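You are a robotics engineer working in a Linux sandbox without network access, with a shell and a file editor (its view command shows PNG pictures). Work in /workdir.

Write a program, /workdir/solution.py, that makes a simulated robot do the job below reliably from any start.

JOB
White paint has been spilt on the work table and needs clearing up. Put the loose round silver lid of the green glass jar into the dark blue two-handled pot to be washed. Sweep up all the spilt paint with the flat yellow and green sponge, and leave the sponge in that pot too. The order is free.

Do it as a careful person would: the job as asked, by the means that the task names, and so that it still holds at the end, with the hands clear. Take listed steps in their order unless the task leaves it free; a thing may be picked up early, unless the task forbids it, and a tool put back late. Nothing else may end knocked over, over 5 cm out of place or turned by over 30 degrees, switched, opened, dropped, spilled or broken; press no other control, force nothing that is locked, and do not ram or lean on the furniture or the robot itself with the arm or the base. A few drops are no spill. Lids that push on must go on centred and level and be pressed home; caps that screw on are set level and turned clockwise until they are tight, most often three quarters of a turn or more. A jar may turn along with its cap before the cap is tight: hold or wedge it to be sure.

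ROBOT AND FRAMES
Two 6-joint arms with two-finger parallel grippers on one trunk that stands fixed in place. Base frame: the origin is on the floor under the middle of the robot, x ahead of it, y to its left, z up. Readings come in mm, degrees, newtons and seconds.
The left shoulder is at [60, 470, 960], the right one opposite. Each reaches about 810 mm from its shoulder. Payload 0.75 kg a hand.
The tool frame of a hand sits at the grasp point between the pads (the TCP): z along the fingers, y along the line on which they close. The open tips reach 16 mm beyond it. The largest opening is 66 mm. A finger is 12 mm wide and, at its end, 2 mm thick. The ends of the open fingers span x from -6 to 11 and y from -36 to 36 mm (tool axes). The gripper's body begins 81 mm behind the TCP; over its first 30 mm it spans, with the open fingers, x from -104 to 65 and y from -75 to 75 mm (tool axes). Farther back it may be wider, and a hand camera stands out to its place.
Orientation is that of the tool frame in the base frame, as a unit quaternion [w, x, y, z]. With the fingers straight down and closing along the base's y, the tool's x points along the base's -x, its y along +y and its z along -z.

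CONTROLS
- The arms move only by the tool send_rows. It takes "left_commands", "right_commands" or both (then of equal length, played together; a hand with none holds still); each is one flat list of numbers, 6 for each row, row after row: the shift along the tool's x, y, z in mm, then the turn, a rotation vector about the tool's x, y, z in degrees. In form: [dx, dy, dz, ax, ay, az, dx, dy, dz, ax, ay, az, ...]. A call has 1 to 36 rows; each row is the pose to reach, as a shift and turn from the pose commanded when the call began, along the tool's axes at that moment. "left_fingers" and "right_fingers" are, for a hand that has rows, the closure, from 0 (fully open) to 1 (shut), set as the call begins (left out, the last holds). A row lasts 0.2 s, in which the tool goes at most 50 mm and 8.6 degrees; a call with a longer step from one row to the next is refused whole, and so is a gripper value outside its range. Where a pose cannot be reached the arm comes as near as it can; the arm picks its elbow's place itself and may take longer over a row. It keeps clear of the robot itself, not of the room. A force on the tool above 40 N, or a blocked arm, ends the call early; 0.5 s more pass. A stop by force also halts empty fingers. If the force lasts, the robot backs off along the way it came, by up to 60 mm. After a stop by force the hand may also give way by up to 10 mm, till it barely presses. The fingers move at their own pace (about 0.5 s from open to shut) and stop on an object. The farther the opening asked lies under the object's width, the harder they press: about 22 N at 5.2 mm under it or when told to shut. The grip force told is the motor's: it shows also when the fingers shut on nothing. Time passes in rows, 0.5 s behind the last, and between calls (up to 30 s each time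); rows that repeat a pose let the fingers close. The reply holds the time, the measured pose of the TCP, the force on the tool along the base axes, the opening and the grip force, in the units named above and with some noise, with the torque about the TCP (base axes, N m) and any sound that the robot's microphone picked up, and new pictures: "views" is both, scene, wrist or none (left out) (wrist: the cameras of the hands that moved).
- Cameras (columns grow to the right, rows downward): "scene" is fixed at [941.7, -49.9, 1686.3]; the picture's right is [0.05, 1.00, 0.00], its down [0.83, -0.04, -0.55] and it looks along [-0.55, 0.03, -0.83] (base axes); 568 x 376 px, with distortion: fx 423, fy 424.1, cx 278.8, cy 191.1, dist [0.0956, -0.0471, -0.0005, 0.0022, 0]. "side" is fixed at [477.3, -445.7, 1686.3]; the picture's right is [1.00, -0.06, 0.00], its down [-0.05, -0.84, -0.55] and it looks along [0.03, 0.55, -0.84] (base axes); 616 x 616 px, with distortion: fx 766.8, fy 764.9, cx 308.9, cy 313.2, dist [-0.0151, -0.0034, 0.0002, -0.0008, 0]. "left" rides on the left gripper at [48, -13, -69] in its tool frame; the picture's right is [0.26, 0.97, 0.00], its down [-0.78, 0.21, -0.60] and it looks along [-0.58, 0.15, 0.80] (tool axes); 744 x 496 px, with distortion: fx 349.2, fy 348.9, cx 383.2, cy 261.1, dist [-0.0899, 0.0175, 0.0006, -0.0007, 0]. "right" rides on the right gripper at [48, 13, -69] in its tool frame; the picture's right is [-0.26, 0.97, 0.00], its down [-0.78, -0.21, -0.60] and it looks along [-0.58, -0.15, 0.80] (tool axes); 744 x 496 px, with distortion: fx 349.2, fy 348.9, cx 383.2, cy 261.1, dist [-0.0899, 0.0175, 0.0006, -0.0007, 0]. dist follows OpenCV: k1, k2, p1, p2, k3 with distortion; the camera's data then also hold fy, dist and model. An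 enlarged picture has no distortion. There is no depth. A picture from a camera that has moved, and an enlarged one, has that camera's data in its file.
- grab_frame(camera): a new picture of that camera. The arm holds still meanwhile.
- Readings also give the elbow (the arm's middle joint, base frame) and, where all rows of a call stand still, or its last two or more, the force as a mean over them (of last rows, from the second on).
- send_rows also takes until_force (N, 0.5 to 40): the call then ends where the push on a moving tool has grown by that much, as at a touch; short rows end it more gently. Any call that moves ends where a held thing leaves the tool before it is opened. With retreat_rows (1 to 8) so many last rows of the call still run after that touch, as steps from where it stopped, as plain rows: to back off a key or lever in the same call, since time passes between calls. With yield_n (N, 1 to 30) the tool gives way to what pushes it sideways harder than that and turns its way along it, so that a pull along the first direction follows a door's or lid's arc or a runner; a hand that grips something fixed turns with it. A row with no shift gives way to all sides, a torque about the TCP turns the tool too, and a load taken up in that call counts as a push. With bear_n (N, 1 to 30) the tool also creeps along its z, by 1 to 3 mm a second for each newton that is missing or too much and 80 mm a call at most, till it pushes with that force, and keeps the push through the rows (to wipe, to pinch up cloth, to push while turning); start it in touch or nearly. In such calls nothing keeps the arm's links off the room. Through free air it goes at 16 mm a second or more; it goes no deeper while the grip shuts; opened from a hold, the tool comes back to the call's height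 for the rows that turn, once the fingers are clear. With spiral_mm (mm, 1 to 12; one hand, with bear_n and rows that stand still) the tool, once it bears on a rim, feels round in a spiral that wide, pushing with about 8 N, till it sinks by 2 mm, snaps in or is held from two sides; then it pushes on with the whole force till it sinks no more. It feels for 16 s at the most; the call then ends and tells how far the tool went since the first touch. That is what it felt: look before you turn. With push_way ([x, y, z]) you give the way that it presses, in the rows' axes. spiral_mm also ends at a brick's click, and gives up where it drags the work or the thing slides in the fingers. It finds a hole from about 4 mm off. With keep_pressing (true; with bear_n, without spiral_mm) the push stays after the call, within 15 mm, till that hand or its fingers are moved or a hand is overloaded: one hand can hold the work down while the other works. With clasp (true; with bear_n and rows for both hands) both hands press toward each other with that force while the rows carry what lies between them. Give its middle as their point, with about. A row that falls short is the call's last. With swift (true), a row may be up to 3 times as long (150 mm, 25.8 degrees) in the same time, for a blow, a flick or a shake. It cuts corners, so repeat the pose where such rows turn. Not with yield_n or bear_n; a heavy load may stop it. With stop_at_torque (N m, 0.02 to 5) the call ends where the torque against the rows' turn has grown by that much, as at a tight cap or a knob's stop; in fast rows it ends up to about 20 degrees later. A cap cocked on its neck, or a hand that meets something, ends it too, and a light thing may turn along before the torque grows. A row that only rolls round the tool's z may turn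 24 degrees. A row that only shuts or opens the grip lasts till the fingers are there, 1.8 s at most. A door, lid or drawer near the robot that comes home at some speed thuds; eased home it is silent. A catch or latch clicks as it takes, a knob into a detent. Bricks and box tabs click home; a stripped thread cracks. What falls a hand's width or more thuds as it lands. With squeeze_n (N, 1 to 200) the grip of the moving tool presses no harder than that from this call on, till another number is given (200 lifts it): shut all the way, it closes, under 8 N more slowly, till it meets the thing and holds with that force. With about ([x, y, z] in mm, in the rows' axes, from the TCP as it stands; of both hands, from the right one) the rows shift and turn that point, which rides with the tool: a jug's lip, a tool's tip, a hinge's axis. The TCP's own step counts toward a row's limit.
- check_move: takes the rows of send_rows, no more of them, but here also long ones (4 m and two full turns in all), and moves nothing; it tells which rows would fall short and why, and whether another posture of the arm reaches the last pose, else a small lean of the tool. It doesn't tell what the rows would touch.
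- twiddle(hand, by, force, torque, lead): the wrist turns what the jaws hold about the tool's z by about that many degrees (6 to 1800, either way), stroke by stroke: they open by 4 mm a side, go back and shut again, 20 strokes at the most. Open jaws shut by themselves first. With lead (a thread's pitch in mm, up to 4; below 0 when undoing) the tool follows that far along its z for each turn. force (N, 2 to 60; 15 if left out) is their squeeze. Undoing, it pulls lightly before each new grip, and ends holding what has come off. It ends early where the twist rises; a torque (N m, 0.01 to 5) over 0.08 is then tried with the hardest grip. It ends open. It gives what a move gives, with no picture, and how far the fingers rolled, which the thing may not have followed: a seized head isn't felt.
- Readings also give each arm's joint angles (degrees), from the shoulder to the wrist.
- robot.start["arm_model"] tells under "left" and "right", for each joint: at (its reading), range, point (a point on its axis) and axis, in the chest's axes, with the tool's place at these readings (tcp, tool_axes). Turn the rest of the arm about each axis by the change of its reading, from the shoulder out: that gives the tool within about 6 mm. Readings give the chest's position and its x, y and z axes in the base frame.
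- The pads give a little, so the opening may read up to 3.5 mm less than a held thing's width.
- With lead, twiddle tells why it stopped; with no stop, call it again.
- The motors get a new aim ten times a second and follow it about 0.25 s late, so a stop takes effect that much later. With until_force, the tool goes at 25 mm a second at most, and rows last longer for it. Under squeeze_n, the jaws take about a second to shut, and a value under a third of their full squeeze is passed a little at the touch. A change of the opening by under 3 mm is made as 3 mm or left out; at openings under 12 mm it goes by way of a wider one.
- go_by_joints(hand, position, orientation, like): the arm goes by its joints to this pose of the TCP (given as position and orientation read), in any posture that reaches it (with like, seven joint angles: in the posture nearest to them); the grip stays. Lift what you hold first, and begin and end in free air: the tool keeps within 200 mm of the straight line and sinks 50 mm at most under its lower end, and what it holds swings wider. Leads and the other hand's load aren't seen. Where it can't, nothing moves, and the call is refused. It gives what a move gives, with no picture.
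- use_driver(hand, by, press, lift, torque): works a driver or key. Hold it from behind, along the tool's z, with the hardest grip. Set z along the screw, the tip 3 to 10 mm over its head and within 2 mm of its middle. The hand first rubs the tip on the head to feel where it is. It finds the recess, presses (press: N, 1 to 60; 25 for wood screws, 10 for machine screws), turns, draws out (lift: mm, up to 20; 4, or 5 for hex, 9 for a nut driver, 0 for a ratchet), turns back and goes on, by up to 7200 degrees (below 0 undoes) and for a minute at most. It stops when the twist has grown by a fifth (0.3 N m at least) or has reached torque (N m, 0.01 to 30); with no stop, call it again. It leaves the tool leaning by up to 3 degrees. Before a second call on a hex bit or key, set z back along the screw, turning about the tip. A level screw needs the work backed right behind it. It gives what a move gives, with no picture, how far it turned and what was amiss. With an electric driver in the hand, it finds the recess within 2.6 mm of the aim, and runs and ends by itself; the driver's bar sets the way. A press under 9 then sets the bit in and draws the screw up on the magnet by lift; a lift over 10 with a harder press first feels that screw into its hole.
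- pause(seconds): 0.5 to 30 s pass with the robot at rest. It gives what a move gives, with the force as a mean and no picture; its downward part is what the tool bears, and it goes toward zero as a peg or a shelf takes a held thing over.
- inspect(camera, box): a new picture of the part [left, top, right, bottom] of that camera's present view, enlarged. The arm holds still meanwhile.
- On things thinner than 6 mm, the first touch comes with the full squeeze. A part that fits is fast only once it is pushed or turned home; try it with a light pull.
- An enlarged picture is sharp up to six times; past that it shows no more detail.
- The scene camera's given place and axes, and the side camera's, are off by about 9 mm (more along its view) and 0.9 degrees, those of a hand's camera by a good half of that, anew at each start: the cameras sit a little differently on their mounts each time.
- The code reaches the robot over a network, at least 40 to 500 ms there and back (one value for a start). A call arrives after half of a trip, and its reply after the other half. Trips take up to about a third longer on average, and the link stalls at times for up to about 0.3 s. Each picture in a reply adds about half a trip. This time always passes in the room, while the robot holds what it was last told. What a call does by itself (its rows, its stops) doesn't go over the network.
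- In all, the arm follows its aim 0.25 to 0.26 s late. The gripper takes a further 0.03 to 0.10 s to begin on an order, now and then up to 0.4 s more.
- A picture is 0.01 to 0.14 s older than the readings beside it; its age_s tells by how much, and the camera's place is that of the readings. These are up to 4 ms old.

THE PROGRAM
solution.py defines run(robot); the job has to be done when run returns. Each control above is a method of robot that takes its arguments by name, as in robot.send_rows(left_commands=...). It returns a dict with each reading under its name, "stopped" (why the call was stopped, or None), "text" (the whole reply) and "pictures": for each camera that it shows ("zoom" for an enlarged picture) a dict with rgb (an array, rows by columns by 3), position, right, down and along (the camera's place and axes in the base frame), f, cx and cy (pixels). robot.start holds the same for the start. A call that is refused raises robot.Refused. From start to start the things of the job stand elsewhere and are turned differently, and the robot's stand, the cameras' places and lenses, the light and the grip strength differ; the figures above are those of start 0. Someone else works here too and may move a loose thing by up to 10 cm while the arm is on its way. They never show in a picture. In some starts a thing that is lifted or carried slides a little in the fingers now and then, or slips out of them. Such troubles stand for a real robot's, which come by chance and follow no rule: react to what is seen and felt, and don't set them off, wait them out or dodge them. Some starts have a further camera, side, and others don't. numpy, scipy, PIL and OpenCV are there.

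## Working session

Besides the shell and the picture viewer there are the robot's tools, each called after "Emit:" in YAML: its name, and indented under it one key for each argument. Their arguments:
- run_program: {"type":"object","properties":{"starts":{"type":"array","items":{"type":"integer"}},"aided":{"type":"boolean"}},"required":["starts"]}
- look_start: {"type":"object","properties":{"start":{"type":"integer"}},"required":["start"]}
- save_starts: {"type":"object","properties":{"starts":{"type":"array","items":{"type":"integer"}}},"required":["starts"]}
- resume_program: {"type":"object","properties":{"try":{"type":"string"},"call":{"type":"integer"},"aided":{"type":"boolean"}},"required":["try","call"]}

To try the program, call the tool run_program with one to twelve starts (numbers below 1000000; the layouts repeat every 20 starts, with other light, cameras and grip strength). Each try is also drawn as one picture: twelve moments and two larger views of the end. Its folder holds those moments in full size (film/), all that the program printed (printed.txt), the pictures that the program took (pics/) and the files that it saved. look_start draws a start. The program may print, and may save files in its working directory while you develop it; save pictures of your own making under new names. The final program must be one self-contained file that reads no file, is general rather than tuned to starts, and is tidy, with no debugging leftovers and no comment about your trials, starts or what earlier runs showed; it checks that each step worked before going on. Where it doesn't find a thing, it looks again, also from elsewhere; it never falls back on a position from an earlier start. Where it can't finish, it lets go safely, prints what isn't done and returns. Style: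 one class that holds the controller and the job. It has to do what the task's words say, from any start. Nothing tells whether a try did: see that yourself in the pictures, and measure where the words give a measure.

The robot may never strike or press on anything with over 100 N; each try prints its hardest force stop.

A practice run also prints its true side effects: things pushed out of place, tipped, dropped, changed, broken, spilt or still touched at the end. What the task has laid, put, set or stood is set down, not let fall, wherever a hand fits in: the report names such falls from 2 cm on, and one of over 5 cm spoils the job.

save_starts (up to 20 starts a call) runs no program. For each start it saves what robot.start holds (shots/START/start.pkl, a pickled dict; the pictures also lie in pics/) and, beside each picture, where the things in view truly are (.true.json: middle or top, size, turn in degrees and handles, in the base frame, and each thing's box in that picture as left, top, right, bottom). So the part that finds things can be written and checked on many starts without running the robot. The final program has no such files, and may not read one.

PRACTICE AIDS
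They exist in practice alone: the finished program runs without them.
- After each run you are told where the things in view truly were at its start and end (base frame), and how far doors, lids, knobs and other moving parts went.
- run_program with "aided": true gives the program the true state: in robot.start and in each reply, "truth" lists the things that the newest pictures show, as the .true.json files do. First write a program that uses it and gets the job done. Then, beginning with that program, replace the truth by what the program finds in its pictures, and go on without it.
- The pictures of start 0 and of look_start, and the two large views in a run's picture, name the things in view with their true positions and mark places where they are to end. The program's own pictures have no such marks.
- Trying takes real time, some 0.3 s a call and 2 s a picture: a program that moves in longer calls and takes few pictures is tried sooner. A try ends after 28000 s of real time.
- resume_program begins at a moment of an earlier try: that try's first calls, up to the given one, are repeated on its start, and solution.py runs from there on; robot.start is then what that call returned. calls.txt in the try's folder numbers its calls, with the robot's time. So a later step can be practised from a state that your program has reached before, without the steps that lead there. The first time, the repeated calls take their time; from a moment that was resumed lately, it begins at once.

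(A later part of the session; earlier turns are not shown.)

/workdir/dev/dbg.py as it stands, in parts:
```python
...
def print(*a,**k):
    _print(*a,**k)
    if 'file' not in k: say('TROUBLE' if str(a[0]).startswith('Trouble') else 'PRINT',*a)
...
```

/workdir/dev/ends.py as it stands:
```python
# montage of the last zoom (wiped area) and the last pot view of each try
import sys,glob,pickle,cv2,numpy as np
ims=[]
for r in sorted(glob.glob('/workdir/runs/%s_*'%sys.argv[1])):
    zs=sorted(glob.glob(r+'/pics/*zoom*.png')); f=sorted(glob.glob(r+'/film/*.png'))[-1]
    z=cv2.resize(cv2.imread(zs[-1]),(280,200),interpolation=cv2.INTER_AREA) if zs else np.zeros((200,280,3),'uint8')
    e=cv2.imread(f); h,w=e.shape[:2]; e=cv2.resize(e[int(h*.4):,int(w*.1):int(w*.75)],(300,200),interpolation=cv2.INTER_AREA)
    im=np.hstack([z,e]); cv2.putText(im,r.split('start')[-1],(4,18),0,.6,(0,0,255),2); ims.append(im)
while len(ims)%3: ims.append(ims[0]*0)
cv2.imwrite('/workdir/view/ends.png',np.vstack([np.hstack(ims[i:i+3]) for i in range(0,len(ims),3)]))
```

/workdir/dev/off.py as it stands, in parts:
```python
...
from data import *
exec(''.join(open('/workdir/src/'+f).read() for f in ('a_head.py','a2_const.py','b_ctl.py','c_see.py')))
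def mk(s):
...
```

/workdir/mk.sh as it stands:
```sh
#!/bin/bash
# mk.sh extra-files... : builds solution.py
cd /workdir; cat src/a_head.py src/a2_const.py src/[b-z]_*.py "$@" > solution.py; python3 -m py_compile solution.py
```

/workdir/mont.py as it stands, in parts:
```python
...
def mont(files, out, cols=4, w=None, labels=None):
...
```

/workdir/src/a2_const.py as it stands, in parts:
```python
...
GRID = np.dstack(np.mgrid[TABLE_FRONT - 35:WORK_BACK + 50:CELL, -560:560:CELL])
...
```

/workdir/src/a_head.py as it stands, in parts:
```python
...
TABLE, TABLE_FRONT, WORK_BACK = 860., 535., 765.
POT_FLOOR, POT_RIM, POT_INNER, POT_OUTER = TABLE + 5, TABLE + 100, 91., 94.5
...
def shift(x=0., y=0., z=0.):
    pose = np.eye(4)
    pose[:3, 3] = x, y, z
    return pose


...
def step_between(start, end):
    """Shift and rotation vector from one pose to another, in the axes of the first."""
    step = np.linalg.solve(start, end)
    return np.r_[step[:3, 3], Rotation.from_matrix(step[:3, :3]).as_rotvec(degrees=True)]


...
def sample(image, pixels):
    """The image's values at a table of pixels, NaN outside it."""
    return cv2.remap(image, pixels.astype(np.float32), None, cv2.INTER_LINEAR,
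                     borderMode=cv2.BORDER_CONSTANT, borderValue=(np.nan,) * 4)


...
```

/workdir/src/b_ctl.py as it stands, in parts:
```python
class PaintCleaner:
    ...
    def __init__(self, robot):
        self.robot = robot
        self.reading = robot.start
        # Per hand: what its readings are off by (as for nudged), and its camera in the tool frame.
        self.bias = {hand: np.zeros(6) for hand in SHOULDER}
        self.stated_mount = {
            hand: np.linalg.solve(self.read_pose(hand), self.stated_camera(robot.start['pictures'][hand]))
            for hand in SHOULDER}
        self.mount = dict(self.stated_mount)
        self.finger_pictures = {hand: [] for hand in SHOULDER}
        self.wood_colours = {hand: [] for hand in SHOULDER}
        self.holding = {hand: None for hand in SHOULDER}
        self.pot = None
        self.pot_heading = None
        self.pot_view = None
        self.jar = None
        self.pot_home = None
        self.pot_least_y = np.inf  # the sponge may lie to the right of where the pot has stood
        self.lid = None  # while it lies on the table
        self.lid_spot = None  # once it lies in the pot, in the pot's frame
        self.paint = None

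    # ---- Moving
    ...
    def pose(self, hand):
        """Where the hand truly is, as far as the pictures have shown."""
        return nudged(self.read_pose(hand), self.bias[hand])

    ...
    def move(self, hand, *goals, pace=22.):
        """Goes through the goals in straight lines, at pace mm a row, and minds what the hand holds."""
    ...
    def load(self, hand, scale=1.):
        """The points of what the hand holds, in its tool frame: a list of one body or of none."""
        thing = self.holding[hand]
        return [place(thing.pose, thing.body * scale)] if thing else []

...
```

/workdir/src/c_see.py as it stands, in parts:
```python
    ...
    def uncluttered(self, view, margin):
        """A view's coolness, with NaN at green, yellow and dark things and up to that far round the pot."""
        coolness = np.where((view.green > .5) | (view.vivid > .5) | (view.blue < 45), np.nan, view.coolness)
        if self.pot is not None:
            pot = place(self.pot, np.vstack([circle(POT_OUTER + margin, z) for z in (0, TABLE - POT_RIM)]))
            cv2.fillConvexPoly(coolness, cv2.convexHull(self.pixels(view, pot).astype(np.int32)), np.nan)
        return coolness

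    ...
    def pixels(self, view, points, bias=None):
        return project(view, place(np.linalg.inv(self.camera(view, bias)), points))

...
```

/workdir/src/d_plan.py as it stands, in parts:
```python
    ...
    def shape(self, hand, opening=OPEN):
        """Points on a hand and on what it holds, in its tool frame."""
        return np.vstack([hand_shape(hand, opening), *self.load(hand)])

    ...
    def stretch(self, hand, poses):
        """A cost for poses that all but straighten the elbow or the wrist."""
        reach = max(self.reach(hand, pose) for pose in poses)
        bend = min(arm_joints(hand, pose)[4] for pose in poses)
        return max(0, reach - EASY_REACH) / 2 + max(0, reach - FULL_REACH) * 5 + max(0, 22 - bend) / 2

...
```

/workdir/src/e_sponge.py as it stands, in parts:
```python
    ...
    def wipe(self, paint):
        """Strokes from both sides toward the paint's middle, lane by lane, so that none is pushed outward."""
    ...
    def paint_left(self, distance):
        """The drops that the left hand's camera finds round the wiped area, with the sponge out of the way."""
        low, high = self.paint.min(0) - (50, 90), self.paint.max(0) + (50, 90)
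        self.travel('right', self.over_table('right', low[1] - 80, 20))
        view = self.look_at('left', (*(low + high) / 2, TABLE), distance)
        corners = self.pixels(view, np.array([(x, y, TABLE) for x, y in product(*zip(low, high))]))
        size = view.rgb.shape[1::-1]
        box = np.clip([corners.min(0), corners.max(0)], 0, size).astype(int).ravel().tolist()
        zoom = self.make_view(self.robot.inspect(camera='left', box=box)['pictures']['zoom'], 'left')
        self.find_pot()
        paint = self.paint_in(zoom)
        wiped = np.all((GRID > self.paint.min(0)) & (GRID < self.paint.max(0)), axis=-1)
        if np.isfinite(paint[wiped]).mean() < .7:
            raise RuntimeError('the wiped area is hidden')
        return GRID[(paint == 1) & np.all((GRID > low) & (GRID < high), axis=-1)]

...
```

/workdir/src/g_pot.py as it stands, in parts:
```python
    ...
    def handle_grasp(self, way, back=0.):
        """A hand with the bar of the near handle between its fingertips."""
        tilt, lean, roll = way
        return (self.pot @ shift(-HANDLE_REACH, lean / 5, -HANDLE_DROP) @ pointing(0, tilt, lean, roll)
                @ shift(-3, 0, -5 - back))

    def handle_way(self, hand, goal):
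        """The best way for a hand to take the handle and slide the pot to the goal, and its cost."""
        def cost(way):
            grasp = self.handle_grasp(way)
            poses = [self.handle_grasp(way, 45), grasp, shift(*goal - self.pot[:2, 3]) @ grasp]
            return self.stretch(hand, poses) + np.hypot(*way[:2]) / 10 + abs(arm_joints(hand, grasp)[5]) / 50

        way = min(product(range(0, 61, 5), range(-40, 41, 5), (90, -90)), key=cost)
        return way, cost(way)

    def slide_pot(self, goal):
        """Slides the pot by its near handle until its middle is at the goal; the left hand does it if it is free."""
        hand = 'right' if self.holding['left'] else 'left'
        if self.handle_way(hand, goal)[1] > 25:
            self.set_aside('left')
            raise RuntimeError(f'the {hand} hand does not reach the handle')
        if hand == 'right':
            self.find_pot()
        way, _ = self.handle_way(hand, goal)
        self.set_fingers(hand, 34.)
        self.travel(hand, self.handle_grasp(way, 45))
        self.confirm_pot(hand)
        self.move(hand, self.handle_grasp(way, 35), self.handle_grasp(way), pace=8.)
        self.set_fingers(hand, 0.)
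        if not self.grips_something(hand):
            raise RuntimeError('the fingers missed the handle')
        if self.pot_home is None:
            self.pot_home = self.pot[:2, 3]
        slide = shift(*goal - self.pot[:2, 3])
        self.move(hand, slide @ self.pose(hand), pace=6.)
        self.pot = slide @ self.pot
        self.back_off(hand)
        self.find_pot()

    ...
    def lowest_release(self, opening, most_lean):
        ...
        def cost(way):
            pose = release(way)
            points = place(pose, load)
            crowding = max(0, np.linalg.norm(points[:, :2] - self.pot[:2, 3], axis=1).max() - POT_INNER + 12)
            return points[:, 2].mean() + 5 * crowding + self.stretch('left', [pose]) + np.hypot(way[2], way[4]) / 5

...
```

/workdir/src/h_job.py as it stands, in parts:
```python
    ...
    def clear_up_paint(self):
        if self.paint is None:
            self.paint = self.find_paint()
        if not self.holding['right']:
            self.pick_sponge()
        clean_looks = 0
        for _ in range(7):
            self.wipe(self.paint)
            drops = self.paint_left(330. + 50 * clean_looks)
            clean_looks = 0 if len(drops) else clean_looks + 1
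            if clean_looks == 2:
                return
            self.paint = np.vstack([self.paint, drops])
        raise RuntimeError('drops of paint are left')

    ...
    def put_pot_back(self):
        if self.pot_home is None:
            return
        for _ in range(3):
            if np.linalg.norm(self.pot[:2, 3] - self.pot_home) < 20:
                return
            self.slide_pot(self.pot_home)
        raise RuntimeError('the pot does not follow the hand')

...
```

```bash
cd /workdir && python3 - <<'E'
from dev.ed import *
sub('g_pot.py','''    def handle_way(self, hand, goal):
        """The best way for a hand to take the handle and slide the pot to the goal, and its cost."""
        def cost(way):
            grasp = self.handle_grasp(way)
            poses = [self.handle_grasp(way, 45), grasp, shift(*goal - self.pot[:2, 3]) @ grasp]
''','''    def pot_motion(self, goal):
        """The motion that brings the pot's middle to the goal, turned as it was before it was first slid."""
        home = self.pot if self.pot_home is None else self.pot_home
        return shift(*goal - home[:2, 3]) @ home @ np.linalg.inv(self.pot)

    def handle_way(self, hand, goal):
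        """The best way for a hand to take the handle and slide the pot to the goal, and its cost."""
        motion = self.pot_motion(goal)

        def cost(way):
            grasp = self.handle_grasp(way)
            poses = [self.handle_grasp(way, 45), grasp, motion @ grasp]
''')
sub('g_pot.py','''            self.pot_home = self.pot[:2, 3]
        slide = shift(*goal - self.pot[:2, 3])
        self.move(hand, slide @ self.pose(hand), pace=6.)
        self.pot = slide @ self.pot
''','''            self.pot_home = self.pot
        motion = self.pot_motion(goal)
        self.move(hand, motion @ self.pose(hand), pace=6.)
        self.pot = motion @ self.pot
''')
sub('h_job.py','''            if np.linalg.norm(self.pot[:2, 3] - self.pot_home) < 20:
                return
            self.slide_pot(self.pot_home)
''','''            offset = step_between(self.pot_home, self.pot)
            if np.linalg.norm(offset[:3]) < 20 and abs(offset[5]) < 16:
                return
            self.slide_pot(self.pot_home[:2, 3])
''')
sub('h_job.py','''        clean_looks = 0
        for _ in range(7):
            self.wipe(self.paint)
''','''        paint, clean_looks = self.paint, 0
        for _ in range(7):
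            self.wipe(paint)
''')
sub('h_job.py',"            self.paint = np.vstack([self.paint, drops])\n","            paint = np.vstack([paint, drops])\n")
sub('e_sponge.py',"low[1] - 80, 20))","low[1] - 130, 20))")
sub('e_sponge.py','''"""The drops that the left hand's camera finds round the wiped area, with the sponge out of the way."""''','''"""The drops that the left hand's camera finds round the pool's place, with the sponge's shadow off it."""''')
sub('b_ctl.py',"        self.paint = None\n","        self.paint = None  # the cells of GRID that the pool covered\n")
sub('b_ctl.py',"        self.pot_home = None\n","        self.pot_home = None  # its pose before it was first slid\n")
E
./mk.sh dev/dbg.py; cat > dev/t_far.py <<'E'
# how far the drops lie from the pool's bounds
from dev.off2 import *
for r in sorted(glob.glob('runs/0[23][0-9]_*')):
    try: zs=[e for e in load(r[5:]) if e['hand']=='left' and 'dist' not in e['pic']]; assert 'more' in zs[0]
    except Exception: continue
    p=zs[0]['more']['paint']; lo,hi=p.min(0),p.max(0); q=zs[-1]['more']['paint']
    print(r[5:].replace('_start',':'),(lo-q.min(0)).astype(int),(q.max(0)-hi).astype(int),end='; ')
E
python3 -m dev.t_far | sed 's/  */ /g'
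```

```text
020:30 [14 0] [0 0]; 021:21 [ 2 18] [2 0]; 021:23 [4 0] [ 0 18]; 021:24 [18 0] [0 0]; 021:25 [16 0] [0 0]; 021:26 [4 4] [38 92]; 021:28 [8 0] [0 0]; 022:21 [4 4] [0 0]; 022:28 [0 0] [0 0]; 022:29 [26 10] [0 0]; 022:31 [36 0] [0 0]; 022:32 [16 0] [0 0]; 022:33 [38 14] [0 0]; 022:35 [18 0] [0 0]; 022:36 [10 0] [0 0]; 022:38 [10 0] [8 0]; 022:40 [18 16] [14 0]; 023:40 [14 0] [6 0]; 023:41 [0 4] [2 0]; 023:42 [14 10] [0 0]; 023:43 [ 0 14] [0 0]; 023:44 [24 0] [0 0]; 023:45 [20 0] [0 0]; 023:46 [12 0] [0 0]; 023:47 [34 20] [0 0]; 023:50 [12 0] [0 0]; 023:54 [12 6] [0 0]; 023:57 [18 16] [0 0]; 023:59 [12 0] [8 0]; 024:69 [32 10] [0 0]; 024:70 [20 0] [0 0]; 024:71 [38 0] [0 0]; 025:40 [12 64] [0 0]; 025:63 [ 0 18] [2 0]; 025:64 [6 0] [4 0]; 025:65 [22 0] [0 0]; 025:66 [16 8] [4 0]; 025:67 [28 42] [0 0]; 025:68 [14 38] [0 0]; 025:69 [28 6] [0 0]; 026:100 [6 0] [0 0]; 026:101 [ 0 22] [0 0]; 026:102 [20 26] [0 0]; 026:103 [ 2 20] [0 0]; 026:104 [ 0 10] [0 0]; 026:105 [16 6] [0 0]; 026:106 [16 0] [0 0]; 026:107 [24 14] [0 0]; 026:108 [16 0] [0 0]; 026:109 [26 28] [0 0]; 026:63 [ 0 22] [0 0]; 026:68 [12 0] [0 0]; 030:110 [ 12 278] [0 2]; 030:111 [34 2] [0 0]; 030:112 [22 0] [0 0]; 030:113 [34 2] [0 0]; 030:114 [26 2] [0 0]; 030:115 [10 16] [0 0]; 030:116 [6 0] [12 0]; 030:117 [10 0] [0 0]; 030:118 [4 4] [0 4]; 030:119 [22 0] [0 0]; 030:4520 [0 0] [0 8]; 030:7730 [ 18 258] [10 0]; 
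```

```bash
cd /workdir && cat > dev/t_edge.py <<'E'
from dev.off2 import *
G=np.dstack(np.mgrid[440:760:1.,-400:-40:1.]); ims=[]
for run in sys.argv[1:]:
    l=load(run); zs=[e for e in l if e['hand']=='left' and 'dist' not in e['pic']]
    first=[e for e in l if e['hand']=='right' and e['more']['paint'] is None][-1]
    for e in (first,zs[0],zs[-1]):
        c,v=at(e); px=c.pixels(v,np.dstack([G,np.full(G.shape[:2],TABLE)]))
        im=np.nan_to_num(sample(v.rgb,px)).astype('uint8')[...,::-1].copy()
        if e is not first: im[np.nan_to_num(sample(cv2.dilate(np.nan_to_num(np.minimum(*[cv2.GaussianBlur(i,(0,0),1)-cv2.GaussianBlur(i,(29,29),6) for i in (c.uncluttered(v,18),np.log(v.blue))])),np.ones((3,3))),px))>.06]=(0,0,255)
        for x in (500,535,550): cv2.line(im,(0,x-440),(30,x-440),(255,0,0),1)
        ims.append(im)
mont(ims,'/workdir/view/a.png',6,290)
E
python3 -m dev.t_edge 030_start111 030_start113 022_start33 023_start47 026_start109 022_start31
```

```text
(no output)
```

View /workdir/view/a.png

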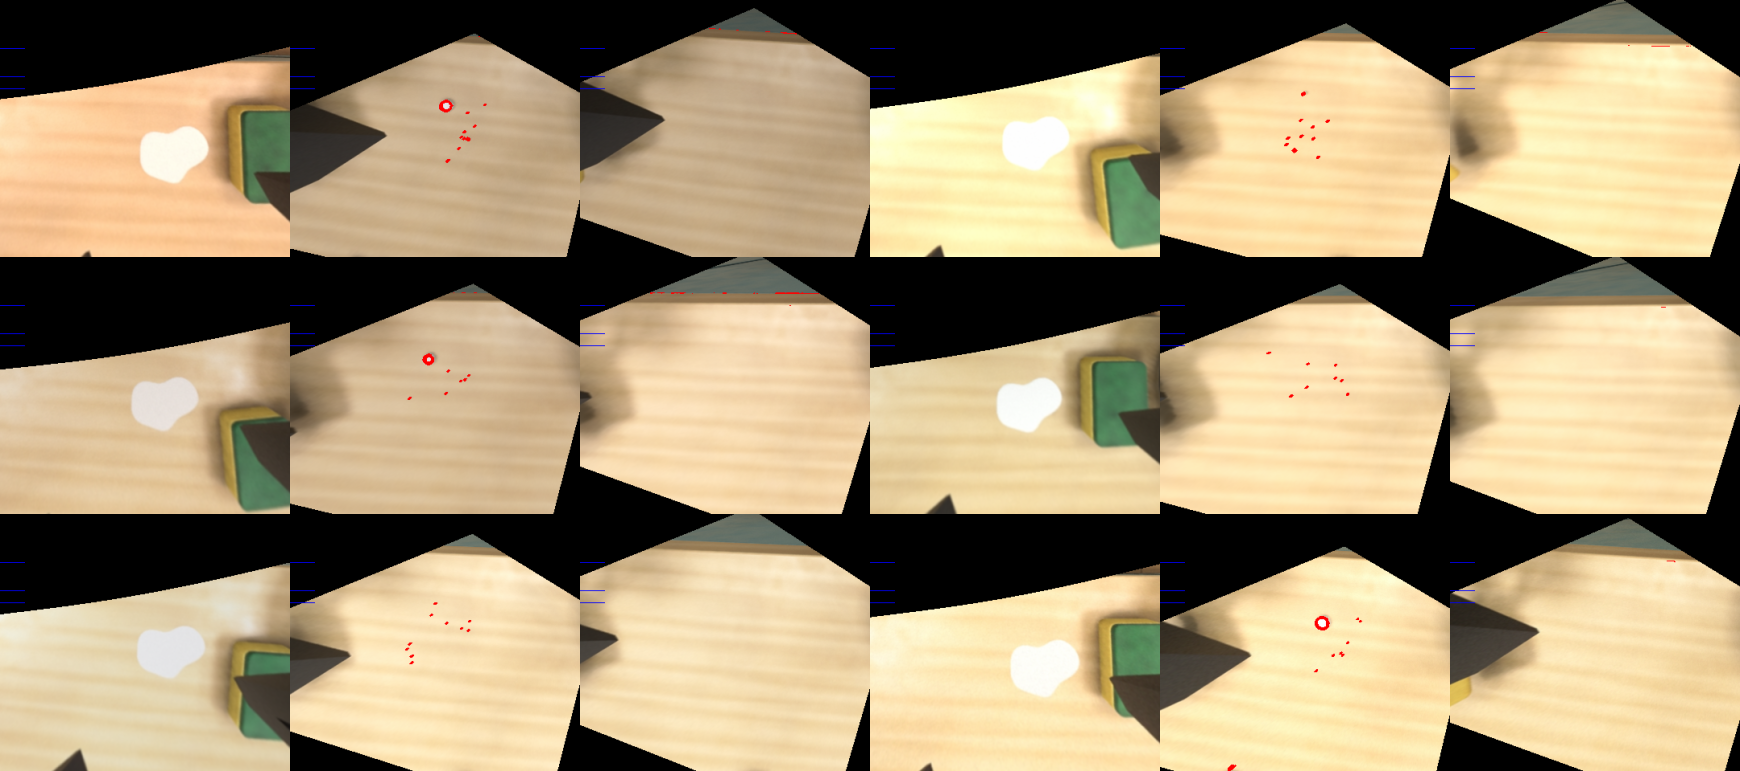

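```bash
cd /workdir && cat > dev/t_edge2.py <<'E'
from dev.off2 import *
G=np.dstack(np.mgrid[440:760:1.,-420:-40:1.]); edges=[]; hits=[]
for r in sorted(glob.glob('runs/02[2-6]_*')+glob.glob('runs/030_*')):
    try: zs=[e for e in load(r[5:]) if e['hand']=='left' and 'dist' not in e['pic']]; assert 'more' in zs[0]
    except Exception: continue
    p=zs[0]['more']['paint']; lo,hi=p.min(0)-(60,90),p.max(0)+(50,90)
    for k,e in enumerate(zs):
        c,v=at(e); px=c.pixels(v,np.dstack([G,np.full(G.shape[:2],TABLE)]))
        m=np.nan_to_num(sample(cv2.dilate(np.nan_to_num(np.minimum(*[cv2.GaussianBlur(i,(0,0),1)-cv2.GaussianBlur(i,(29,29),6) for i in (c.uncluttered(v,18),np.log(v.blue))])),np.ones((5,5))),px))>.06
        red=sample(v.rgb[...,0].copy(),px); d=np.nan_to_num(np.diff(np.log(red[:110]+5),axis=0)); cols=(G[0,:,1]>lo[1])&(G[0,:,1]<hi[1])
        ed=[440+np.flatnonzero(d[:,j]>.025).max() for j in np.flatnonzero(cols)[20::10] if (d[:,j]>.025).any()]
        if ed: edges.append(np.percentile(ed,75))
        w=m&(G[...,0]>505)&(G[...,0]<=550)&cols[None]
        if w.any(): hits.append('%s#%d/%d x%d-%d n%d'%(r[5:],k,len(zs)-1,G[w][:,0].min(),G[w][:,0].max(),w.sum()))
print(np.percentile(edges,[0,10,50,90,97,100])); print('\n'.join(hits))
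E
python3 -m dev.t_edge2; grep -n "TABLE_FRONT\|WORK_AREA" src/*.py | cut -c1-150
```

```text
[491.  496.  501.  508.  510.1 527. ]
022_start33#1/3 x550-550 n2
022_start40#0/2 x506-506 n1
022_start40#1/2 x506-506 n10
022_start40#2/2 x506-506 n12
023_start40#0/2 x506-506 n1
023_start40#1/2 x506-507 n8
023_start40#2/2 x506-510 n226
025_start40#0/2 x506-506 n19
026_start109#0/2 x549-550 n7
030_start7730#5/5 x506-507 n175
src/a2_const.py:18:GRID = np.dstack(np.mgrid[TABLE_FRONT - 35:WORK_BACK + 50:CELL, -560:560:CELL])
src/a2_const.py:19:WORK_AREA = (GRID[..., 0] > TABLE_FRONT + 15) & (GRID[..., 0] < WORK_BACK - 15)
src/a_head.py:29:TABLE, TABLE_FRONT, WORK_BACK = 860., 535., 765.
src/c_see.py:48:        wooden = WORK_AREA & np.isfinite(cool) & (red > 90)
src/c_see.py:214:        allowed = WORK_AREA & (GRID[..., 1] < self.pot[1, 3] - POT_OUTER)
src/c_see.py:272:        return np.where(WORK_AREA, np.round(self.from_above(view, paint, TABLE)), np.nan)
src/d_plan.py:153:            yield self.spot_pot(self.look_at(hand, (TABLE_FRONT, y, POT_RIM), 320.))
src/g_pot.py:72:        goals = product(np.arange(TABLE_FRONT + 55, WORK_BACK - 50, 8), self.pot_least_y + np.arange(0, 250, 5))
```

```bash
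cd /workdir && python3 - <<'E'
from dev.ed import *
sub('a_head.py',"TABLE, TABLE_FRONT, WORK_BACK = 860., 535., 765.","TABLE, TABLE_FRONT, WORK_BACK = 860., 500., 765.")
sub('a2_const.py',"np.mgrid[TABLE_FRONT - 35:","np.mgrid[TABLE_FRONT:")
sub('a2_const.py',"TABLE_FRONT + 15)","TABLE_FRONT + 35)")
sub('d_plan.py',"(TABLE_FRONT, y, POT_RIM)","(TABLE_FRONT + 35, y, POT_RIM)")
sub('g_pot.py',"TABLE_FRONT + 55","TABLE_FRONT + 90")
E
./mk.sh dev/dbg.py; grep -B4 -A4 -i "force" runs/026_start68/dbg.txt | cut -c1-260; grep -h -i -B2 "force" runs/02[2-5]_*/dbg.txt | cut -c1-200 | head -30
```

```text
release lid [626.8  46.1 873.9] 865.0 reach 583 D 658
   92 l to [624.  48. 900. -36.  39.  -0.] e [ 0.2 -0.5 -2.6] 0.5 Fz -1.3 w 56.1 32.8
   94 l to [623.  49. 885. -36.  37.  -0.] e [ 1.  -1.1  3. ] 0.6 Fz 3.9 w 56.1 33.1
   96 l send 66 w 66.0 0.0
   99 l send None w 66.0 0.0 stops so far: 1, the hardest at 40 N stopped in row 11 (left hand): the force on the tool passed its limit at 40 N (the readings are from after the
  101 l send None w 66.0 0.1 stops so far: 1, the hardest at 40 N
  101 l to [ 625.   48. 1010.  -36.   47.   -0.] e [-0.2  0.4 -2.9] 0.5 Fz -5.4 w 66.0 0.1
  103 l send 66 w 66.0 0.1 stops so far: 1, the hardest at 40 N
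  107 l send None w 66.0 0.0 stops so far: 1, the hardest at 40 N
release lid [626.4  45.8 873.8] 865.0 reach 586 D 658
   81 l send 66 w 66.0 0.0
   84 l send None w 66.0 0.1 stops so far: 1, the hardest at 40 N stopped in row 5 (left hand): the force on the tool passed its limit at 40 N (the readings are from after the 
--
  152 r send 36 w 34.9 6.4
  154 r to [605. -71. 920. -25.  51.  11.] e [-0.6 -0.7 -3.6] 0.6 Fz -5.8 w 34.6 6.3
  155 r send None w 34.6 6.4 stops so far: 1, the hardest at 40 N stopped in row 3 (right hand): the force on the tool passed its limit at 40 N (the readings are from after the
--
  439 r send 66 w 65.8 0.2
  441 r send 66 w 65.8 0.2
  444 l send None w 12.0 11.5 stops so far: 1, the hardest at 40 N stopped in row 10 (left hand): the force on the tool passed its limit at 40 N (the readings are from after the
```

```bash
cd /workdir && python3 - <<'E'
from dev.ed import *
sub('g_pot.py',"""            return points[:, 2].mean() + 5 * crowding + self.stretch('left', [pose]) + np.hypot(way[2], way[4]) / 5""",
"""            return points[:, 2].mean() + 5 * crowding + 2 * self.stretch('left', [pose]) + np.hypot(way[2], way[4]) / 5""")
E
awk 'length>120{print FILENAME": "FNR": "length}' src/*.py; ./mk.sh dev/dbg.py; cat > dev/rep.sh <<'E'
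cd /workdir; for r in runs/$1_*; do echo "${r#*start}:" $(grep -E '^(drops|TROUBLE|release|way)' $r/dbg.txt | sed 's/\[/ /g;s/\]/ /g' | awk '$1=="drops"{print $2} $1=="way"{print "S"} $1=="TROUBLE"{print "!"} $1=="release"{print $2"(z"$5" r"$8" D"$10")"}'); done; python3 dev/ends.py $1
E
```

```text
(no output)
```

Emit:
run_program:
  starts: [110,7730,4520,15210,23340,31901,48123,52768,60454,77716,83509,99967]

```text
start 110: the program ran to its end; ended at 475 s after 185 calls; force stops 0; side effects: none; picture: runs/031_start110/film.png
truly, at the start (base frame, mm): jar lid middle [590.0, 180.0, 867.0], turned 90.0 degrees; enamel dye pot middle [634.0, 4.0, 910.0], turned 0.0 degrees; sponge middle [641.0, -144.0, 876.0]
truly, at the end (base frame, mm): jar lid middle [674.0, -8.0, 871.0], turned 71.0 degrees; enamel dye pot middle [629.0, 8.0, 910.0], turned 0.0 degrees; sponge middle [624.0, 9.0, 906.0]; pigment jar middle [698.0, 431.0, 914.0], turned 109.0 degrees; coat button middle [800.0, -335.0, 862.0], turned 142.0 degrees; coat button middle [800.0, -370.0, 862.0], turned 56.0 degrees; badge blank middle [810.0, -220.0, 863.0], turned -90.0 degrees; plywood hang tag middle [800.0, 179.0, 862.0], turned -101.0 degrees; coat button middle [835.0, -335.0, 862.0], turned -48.0 degrees; coat button middle [835.0, -370.0, 862.0], turned 165.0 degrees; plywood hang tag middle [850.0, 209.0, 862.0], turned -79.0 degrees; embossing folder middle [840.0, 420.0, 862.0], turned 90.0 degrees; badge blank middle [840.0, -145.0, 863.0], turned -90.0 degrees; badge blank middle [810.0, -70.0, 863.0], turned -90.0 degrees; plywood hang tag middle [900.0, 239.0, 862.0], turned -75.0 degrees; leather fob middle [800.0, -550.0, 863.0], turned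 90.0 degrees
truly, parts that move: hole punch lever turns from 0 (shut) to 43 (open) degrees: -0 at the start, -0 to -0 on the way, -0 at the end; hole punch ram slides from 0 (shut) to 42 (open) mm: -0 at the start, -0 to -0 on the way, -0 at the end; badge press ram slides from 0 (shut) to 42 (open) mm: -0 at the start, -0 to -0 on the way, -0 at the end
Trouble: the floor of the pot is out of reach.
Trouble: the right hand does not reach the handle.
The job is done.

start 7730: the program ran to its end; ended at 565 s after 208 calls; force stops 0; side effects: none; picture: runs/031_start7730/film.png
truly, at the start (base frame, mm): jar lid middle [590.0, 180.0, 867.0], turned 90.0 degrees; enamel dye pot middle [634.0, 4.0, 910.0], turned 0.0 degrees; sponge middle [641.0, -144.0, 876.0]
truly, at the end (base frame, mm): jar lid middle [666.0, -34.0, 871.0], turned 93.0 degrees; enamel dye pot middle [632.0, 4.0, 910.0], turned 0.0 degrees; sponge middle [656.0, 37.0, 880.0]; pigment jar middle [698.0, 431.0, 914.0], turned 109.0 degrees; coat button middle [800.0, -335.0, 862.0], turned 142.0 degrees; coat button middle [800.0, -370.0, 862.0], turned 56.0 degrees; badge blank middle [810.0, -220.0, 863.0], turned -90.0 degrees; plywood hang tag middle [800.0, 179.0, 862.0], turned -101.0 degrees; coat button middle [835.0, -335.0, 862.0], turned -48.0 degrees; coat button middle [835.0, -370.0, 862.0], turned 165.0 degrees; embossing folder middle [840.0, 420.0, 862.0], turned 90.0 degrees; plywood hang tag middle [850.0, 209.0, 862.0], turned -79.0 degrees; badge blank middle [840.0, -145.0, 863.0], turned -90.0 degrees; badge blank middle [810.0, -70.0, 863.0], turned -90.0 degrees; plywood hang tag middle [900.0, 239.0, 862.0], turned -75.0 degrees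; leather fob middle [800.0, -550.0, 863.0], turned 90.0 degrees
truly, parts that move: hole punch ram slides from 0 (shut) to 42 (open) mm: -0 at the start, -0 to -0 on the way, -0 at the end; badge press ram slides from 0 (shut) to 42 (open) mm: -0 at the start, -0 to -0 on the way, -0 at the end; snap press ram slides from 0 (shut) to 42 (open) mm: -0 at the start, -0 to -0 on the way, -0 at the end
Trouble: the pot is not where it was.
Trouble: the pot is not where it was.
Trouble: the pot is not where it was.
The job is done.

start 4520: the program ran to its end; ended at 375 s after 129 calls; force stops 0; side effects: none; picture: runs/031_start4520/film.png
truly, at the start (base frame, mm): jar lid middle [590.0, 180.0, 867.0], turned 90.0 degrees; enamel dye pot middle [611.0, 17.0, 910.0], turned 174.0 degrees; sponge middle [600.0, -140.0, 876.0]
truly, at the end (base frame, mm): jar lid middle [645.0, -17.0, 871.0], turned 99.0 degrees; enamel dye pot middle [608.0, 20.0, 910.0], turned 173.0 degrees; sponge middle [607.0, 24.0, 905.0]; pigment jar middle [714.0, 214.0, 914.0], turned 19.0 degrees; coat button middle [800.0, -335.0, 862.0], turned 142.0 degrees; coat button middle [800.0, -370.0, 862.0], turned 56.0 degrees; badge blank middle [810.0, -220.0, 863.0], turned -90.0 degrees; plywood hang tag middle [800.0, 179.0, 862.0], turned -101.0 degrees; coat button middle [835.0, -335.0, 862.0], turned -48.0 degrees; coat button middle [835.0, -370.0, 862.0], turned 165.0 degrees; plywood hang tag middle [850.0, 209.0, 862.0], turned -79.0 degrees; embossing folder middle [840.0, 420.0, 862.0], turned 90.0 degrees; badge blank middle [840.0, -145.0, 863.0], turned -90.0 degrees; badge blank middle [810.0, -70.0, 863.0], turned -90.0 degrees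; plywood hang tag middle [900.0, 239.0, 862.0], turned -75.0 degrees; leather fob middle [800.0, -550.0, 863.0], turned 90.0 degrees
The job is done.

start 15210: the program ran to its end; ended at 369 s after 132 calls; force stops 0; side effects: none; picture: runs/031_start15210/film.png
truly, at the start (base frame, mm): jar lid middle [590.0, 180.0, 867.0], turned 90.0 degrees; enamel dye pot middle [634.0, 4.0, 910.0], turned 0.0 degrees; sponge middle [641.0, -144.0, 876.0]
truly, at the end (base frame, mm): jar lid middle [682.0, 17.0, 871.0], turned 85.0 degrees; enamel dye pot middle [633.0, 5.0, 910.0], turned -1.0 degrees; sponge middle [636.0, -10.0, 897.0]; pigment jar middle [698.0, 431.0, 914.0], turned 109.0 degrees; coat button middle [800.0, -335.0, 862.0], turned 142.0 degrees; coat button middle [800.0, -370.0, 862.0], turned 56.0 degrees; badge blank middle [810.0, -220.0, 863.0], turned -90.0 degrees; plywood hang tag middle [800.0, 179.0, 862.0], turned -101.0 degrees; coat button middle [835.0, -335.0, 862.0], turned -48.0 degrees; coat button middle [835.0, -370.0, 862.0], turned 165.0 degrees; plywood hang tag middle [850.0, 209.0, 862.0], turned -79.0 degrees; embossing folder middle [840.0, 420.0, 862.0], turned 90.0 degrees; badge blank middle [840.0, -145.0, 863.0], turned -90.0 degrees; badge blank middle [810.0, -70.0, 863.0], turned -90.0 degrees; plywood hang tag middle [900.0, 239.0, 862.0], turned -75.0 degrees; leather fob middle [800.0, -550.0, 863.0], turned 90.0 degrees
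truly, parts that move: badge press ram slides from 0 (shut) to 42 (open) mm: -0 at the start, -0 to -0 on the way, -0 at the end
The job is done.

start 23340: the program ran to its end; ended at 337 s after 130 calls; force stops 0; side effects: none; picture: runs/031_start23340/film.png
truly, at the start (base frame, mm): jar lid middle [590.0, 180.0, 867.0], turned 90.0 degrees; enamel dye pot middle [611.0, 17.0, 910.0], turned 174.0 degrees; sponge middle [600.0, -140.0, 876.0]
truly, at the end (base frame, mm): jar lid middle [643.0, -22.0, 871.0], turned 89.0 degrees; enamel dye pot middle [611.0, 17.0, 910.0], turned 175.0 degrees; sponge middle [638.0, 52.0, 880.0]; pigment jar middle [714.0, 214.0, 914.0], turned 19.0 degrees; coat button middle [800.0, -335.0, 862.0], turned 142.0 degrees; coat button middle [800.0, -370.0, 862.0], turned 56.0 degrees; badge blank middle [810.0, -220.0, 863.0], turned -90.0 degrees; plywood hang tag middle [800.0, 179.0, 862.0], turned -101.0 degrees; coat button middle [835.0, -335.0, 862.0], turned -48.0 degrees; coat button middle [835.0, -370.0, 862.0], turned 165.0 degrees; plywood hang tag middle [850.0, 209.0, 862.0], turned -79.0 degrees; embossing folder middle [840.0, 420.0, 862.0], turned 90.0 degrees; badge blank middle [840.0, -145.0, 863.0], turned -90.0 degrees; badge blank middle [810.0, -70.0, 863.0], turned -90.0 degrees; plywood hang tag middle [900.0, 239.0, 862.0], turned -75.0 degrees; leather fob middle [800.0, -550.0, 863.0], turned 90.0 degrees
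The job is done.

start 31901: the program ran to its end; ended at 377 s after 142 calls; force stops 0; side effects: none; picture: runs/031_start31901/film.png
truly, at the start (base frame, mm): jar lid middle [590.0, 230.0, 867.0], turned 90.0 degrees; enamel dye pot middle [655.0, 70.0, 910.0], turned -180.0 degrees; sponge middle [632.0, -85.0, 876.0]
truly, at the end (base frame, mm): jar lid middle [773.0, 96.0, 871.0], turned 80.0 degrees; enamel dye pot middle [726.0, 96.0, 910.0], turned 176.0 degrees; sponge middle [720.0, 75.0, 896.0]; pigment jar middle [757.0, 335.0, 914.0], turned -41.0 degrees; coat button middle [800.0, -320.0, 862.0], turned 56.0 degrees; coat button middle [800.0, -285.0, 862.0], turned 142.0 degrees; plywood hang tag middle [800.0, 229.0, 862.0], turned -101.0 degrees; coat button middle [835.0, -320.0, 862.0], turned 165.0 degrees; coat button middle [835.0, -285.0, 862.0], turned -48.0 degrees; badge blank middle [810.0, -170.0, 863.0], turned -90.0 degrees; plywood hang tag middle [850.0, 259.0, 862.0], turned -79.0 degrees; leather fob middle [800.0, -500.0, 863.0], turned 90.0 degrees; embossing folder middle [840.0, 470.0, 862.0], turned 90.0 degrees; leather fob middle [845.0, -480.0, 863.0], turned 87.0 degrees; plywood hang tag middle [900.0, 289.0, 862.0], turned -75.0 degrees; badge blank middle [840.0, -95.0, 863.0], turned -90.0 degrees
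truly, parts that move: hole punch ram slides from 0 (shut) to 42 (open) mm: -0 at the start, -0 to -0 on the way, -0 at the end; hole punch lever turns from 0 (shut) to 43 (open) degrees: -0 at the start, -0 to -0 on the way, -0 at the end
Trouble: the pot is not where it was.
The job is done.

start 48123: the program ran to its end; ended at 295 s after 116 calls; force stops 0; side effects: none; picture: runs/031_start48123/film.png
truly, at the start (base frame, mm): jar lid middle [590.0, 280.0, 867.0], turned 90.0 degrees; enamel dye pot middle [655.0, 120.0, 910.0], turned -180.0 degrees; sponge middle [586.0, -32.0, 876.0]
truly, at the end (base frame, mm): jar lid middle [696.0, 95.0, 871.0], turned 79.0 degrees; enamel dye pot middle [652.0, 122.0, 910.0], turned 178.0 degrees; sponge middle [650.0, 122.0, 906.0]; pigment jar middle [691.0, 316.0, 914.0], turned 164.0 degrees; plywood hang tag middle [800.0, 279.0, 862.0], turned -101.0 degrees; coat button middle [800.0, -270.0, 862.0], turned 56.0 degrees; coat button middle [800.0, -235.0, 862.0], turned 142.0 degrees; coat button middle [835.0, -270.0, 862.0], turned 165.0 degrees; coat button middle [835.0, -235.0, 862.0], turned -48.0 degrees; plywood hang tag middle [850.0, 309.0, 862.0], turned -79.0 degrees; leather fob middle [800.0, -450.0, 863.0], turned 90.0 degrees; badge blank middle [810.0, -120.0, 863.0], turned -90.0 degrees; leather fob middle [845.0, -430.0, 863.0], turned 87.0 degrees; plywood hang tag middle [900.0, 339.0, 862.0], turned -75.0 degrees; leather fob middle [890.0, -410.0, 863.0], turned 101.0 degrees; embossing folder middle [840.0, 520.0, 862.0], turned 90.0 degrees
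truly, parts that move: badge press ram slides from 0 (shut) to 42 (open) mm: -0 at the start, -0 to -0 on the way, -0 at the end; snap press ram slides from 0 (shut) to 42 (open) mm: -0 at the start, -0 to -0 on the way, -0 at the end
The job is done.

start 52768: the program ran to its end; ended at 322 s after 127 calls; force stops 0; side effects: none; picture: runs/031_start52768/film.png
truly, at the start (base frame, mm): jar lid middle [590.0, 230.0, 867.0], turned 90.0 degrees; enamel dye pot middle [639.0, 71.0, 910.0], turned -174.0 degrees; sponge middle [600.0, -90.0, 876.0]
truly, at the end (base frame, mm): jar lid middle [679.0, 69.0, 871.0], turned 58.0 degrees; enamel dye pot middle [635.0, 68.0, 910.0], turned -176.0 degrees; sponge middle [631.0, 50.0, 896.0]; pigment jar middle [624.0, 331.0, 914.0], turned 86.0 degrees; coat button middle [800.0, -285.0, 862.0], turned 142.0 degrees; coat button middle [800.0, -320.0, 862.0], turned 56.0 degrees; plywood hang tag middle [800.0, 229.0, 862.0], turned -101.0 degrees; coat button middle [835.0, -285.0, 862.0], turned -48.0 degrees; coat button middle [835.0, -320.0, 862.0], turned 165.0 degrees; badge blank middle [810.0, -170.0, 863.0], turned -90.0 degrees; plywood hang tag middle [850.0, 259.0, 862.0], turned -79.0 degrees; leather fob middle [800.0, -500.0, 863.0], turned 90.0 degrees; embossing folder middle [840.0, 470.0, 862.0], turned 90.0 degrees; leather fob middle [845.0, -480.0, 863.0], turned 87.0 degrees; plywood hang tag middle [900.0, 289.0, 862.0], turned -75.0 degrees; badge blank middle [840.0, -95.0, 863.0], turned -90.0 degrees
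truly, parts that move: hole punch ram slides from 0 (shut) to 42 (open) mm: -0 at the start, -0 to -0 on the way, -0 at the end; hole punch lever turns from 0 (shut) to 43 (open) degrees: -0 at the start, -0 to -0 on the way, -0 at the end
The job is done.

start 60454: the program ran to its end; ended at 332 s after 128 calls; force stops 0; side effects: none; picture: runs/031_start60454/film.png
truly, at the start (base frame, mm): jar lid middle [590.0, 230.0, 867.0], turned 90.0 degrees; enamel dye pot middle [655.0, 70.0, 910.0], turned -180.0 degrees; sponge middle [573.0, -84.0, 876.0]
truly, at the end (base frame, mm): jar lid middle [693.0, 81.0, 871.0], turned 85.0 degrees; enamel dye pot middle [649.0, 70.0, 910.0], turned -180.0 degrees; sponge middle [644.0, 52.0, 896.0]; pigment jar middle [668.0, 469.0, 914.0], turned -108.0 degrees; coat button middle [800.0, -285.0, 862.0], turned 142.0 degrees; coat button middle [800.0, -320.0, 862.0], turned 56.0 degrees; plywood hang tag middle [800.0, 229.0, 862.0], turned -101.0 degrees; coat button middle [835.0, -285.0, 862.0], turned -48.0 degrees; coat button middle [835.0, -320.0, 862.0], turned 165.0 degrees; badge blank middle [810.0, -170.0, 863.0], turned -90.0 degrees; plywood hang tag middle [850.0, 259.0, 862.0], turned -79.0 degrees; leather fob middle [800.0, -500.0, 863.0], turned 90.0 degrees; embossing folder middle [840.0, 470.0, 862.0], turned 90.0 degrees; leather fob middle [845.0, -480.0, 863.0], turned 87.0 degrees; plywood hang tag middle [900.0, 289.0, 862.0], turned -75.0 degrees; badge blank middle [840.0, -95.0, 863.0], turned -90.0 degrees
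truly, parts that move: hole punch ram slides from 0 (shut) to 42 (open) mm: -0 at the start, -0 to -0 on the way, -0 at the end; hole punch lever turns from 0 (shut) to 43 (open) degrees: -0 at the start, -0 to -0 on the way, -0 at the end
The job is done.

start 77716: the program ran to its end; ended at 256 s after 93 calls; force stops 0; side effects: none; picture: runs/031_start77716/film.png
truly, at the start (base frame, mm): jar lid middle [590.0, 230.0, 867.0], turned 90.0 degrees; enamel dye pot middle [655.0, 70.0, 910.0], turned -180.0 degrees; sponge middle [594.0, -79.0, 876.0]
truly, at the end (base frame, mm): jar lid middle [590.0, 230.0, 867.0], turned 90.0 degrees; enamel dye pot middle [650.0, 71.0, 910.0], turned 179.0 degrees; sponge middle [649.0, 70.0, 896.0]; pigment jar middle [630.0, 310.0, 914.0], turned 4.0 degrees; coat button middle [800.0, -285.0, 862.0], turned 142.0 degrees; coat button middle [800.0, -320.0, 862.0], turned 56.0 degrees; plywood hang tag middle [800.0, 229.0, 862.0], turned -101.0 degrees; coat button middle [835.0, -285.0, 862.0], turned -48.0 degrees; coat button middle [835.0, -320.0, 862.0], turned 165.0 degrees; badge blank middle [810.0, -170.0, 863.0], turned -90.0 degrees; plywood hang tag middle [850.0, 259.0, 862.0], turned -79.0 degrees; leather fob middle [800.0, -500.0, 863.0], turned 90.0 degrees; embossing folder middle [840.0, 470.0, 862.0], turned 90.0 degrees; plywood hang tag middle [900.0, 289.0, 862.0], turned -75.0 degrees; leather fob middle [845.0, -480.0, 863.0], turned 87.0 degrees; badge blank middle [840.0, -95.0, 863.0], turned -90.0 degrees
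The job is done.

start 83509: the program ran to its end; ended at 360 s after 130 calls; force stops 0; side effects: none; picture: runs/031_start83509/film.png
truly, at the start (base frame, mm): jar lid middle [590.0, 230.0, 867.0], turned 90.0 degrees; enamel dye pot middle [655.0, 70.0, 910.0], turned -180.0 degrees; sponge middle [642.0, -82.0, 876.0]
truly, at the end (base frame, mm): jar lid middle [703.0, 76.0, 871.0], turned 68.0 degrees; enamel dye pot middle [650.0, 77.0, 910.0], turned -180.0 degrees; sponge middle [647.0, 58.0, 896.0]; pigment jar middle [717.0, 352.0, 914.0], turned -158.0 degrees; coat button middle [800.0, -285.0, 862.0], turned 142.0 degrees; coat button middle [800.0, -320.0, 862.0], turned 56.0 degrees; plywood hang tag middle [800.0, 229.0, 862.0], turned -101.0 degrees; coat button middle [835.0, -285.0, 862.0], turned -48.0 degrees; coat button middle [835.0, -320.0, 862.0], turned 165.0 degrees; badge blank middle [810.0, -170.0, 863.0], turned -90.0 degrees; plywood hang tag middle [850.0, 259.0, 862.0], turned -79.0 degrees; leather fob middle [800.0, -500.0, 863.0], turned 90.0 degrees; plywood hang tag middle [900.0, 289.0, 862.0], turned -75.0 degrees; leather fob middle [845.0, -480.0, 863.0], turned 87.0 degrees; badge blank middle [840.0, -95.0, 863.0], turned -90.0 degrees; leather fob middle [890.0, -460.0, 863.0], turned 101.0 degrees
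truly, parts that move: hole punch ram slides from 0 (shut) to 42 (open) mm: -0 at the start, -0 to -0 on the way, -0 at the end; hole punch lever turns from 0 (shut) to 43 (open) degrees: -0 at the start, -0 to -0 on the way, -0 at the end; badge press ram slides from 0 (shut) to 42 (open) mm: -0 at the start, -0 to -0 on the way, -0 at the end
The job is done.

start 99967: the program ran to its end; ended at 395 s after 134 calls; force stops 0; side effects: none; picture: runs/031_start99967/film.png
truly, at the start (base frame, mm): jar lid middle [590.0, 230.0, 867.0], turned 90.0 degrees; enamel dye pot middle [682.0, 67.0, 910.0], turned -178.0 degrees; sponge middle [600.0, -90.0, 876.0]
truly, at the end (base frame, mm): jar lid middle [721.0, 72.0, 871.0], turned 72.0 degrees; enamel dye pot middle [679.0, 66.0, 910.0], turned -180.0 degrees; sponge middle [670.0, 39.0, 896.0]; pigment jar middle [693.0, 395.0, 914.0], turned 125.0 degrees; coat button middle [800.0, -285.0, 862.0], turned 142.0 degrees; coat button middle [800.0, -320.0, 862.0], turned 56.0 degrees; plywood hang tag middle [800.0, 229.0, 862.0], turned -101.0 degrees; coat button middle [835.0, -285.0, 862.0], turned -48.0 degrees; coat button middle [835.0, -320.0, 862.0], turned 165.0 degrees; badge blank middle [810.0, -170.0, 863.0], turned -90.0 degrees; plywood hang tag middle [850.0, 259.0, 862.0], turned -79.0 degrees; leather fob middle [800.0, -500.0, 863.0], turned 90.0 degrees; embossing folder middle [840.0, 470.0, 862.0], turned 90.0 degrees; plywood hang tag middle [900.0, 289.0, 862.0], turned -75.0 degrees; leather fob middle [845.0, -480.0, 863.0], turned 87.0 degrees; badge blank middle [840.0, -95.0, 863.0], turned -90.0 degrees
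truly, parts that move: hole punch ram slides from 0 (shut) to 42 (open) mm: -0 at the start, -0 to -0 on the way, -0 at the end; hole punch lever turns from 0 (shut) to 43 (open) degrees: -0 at the start, -0 to -0 on the way, -0 at the end
The job is done.
```

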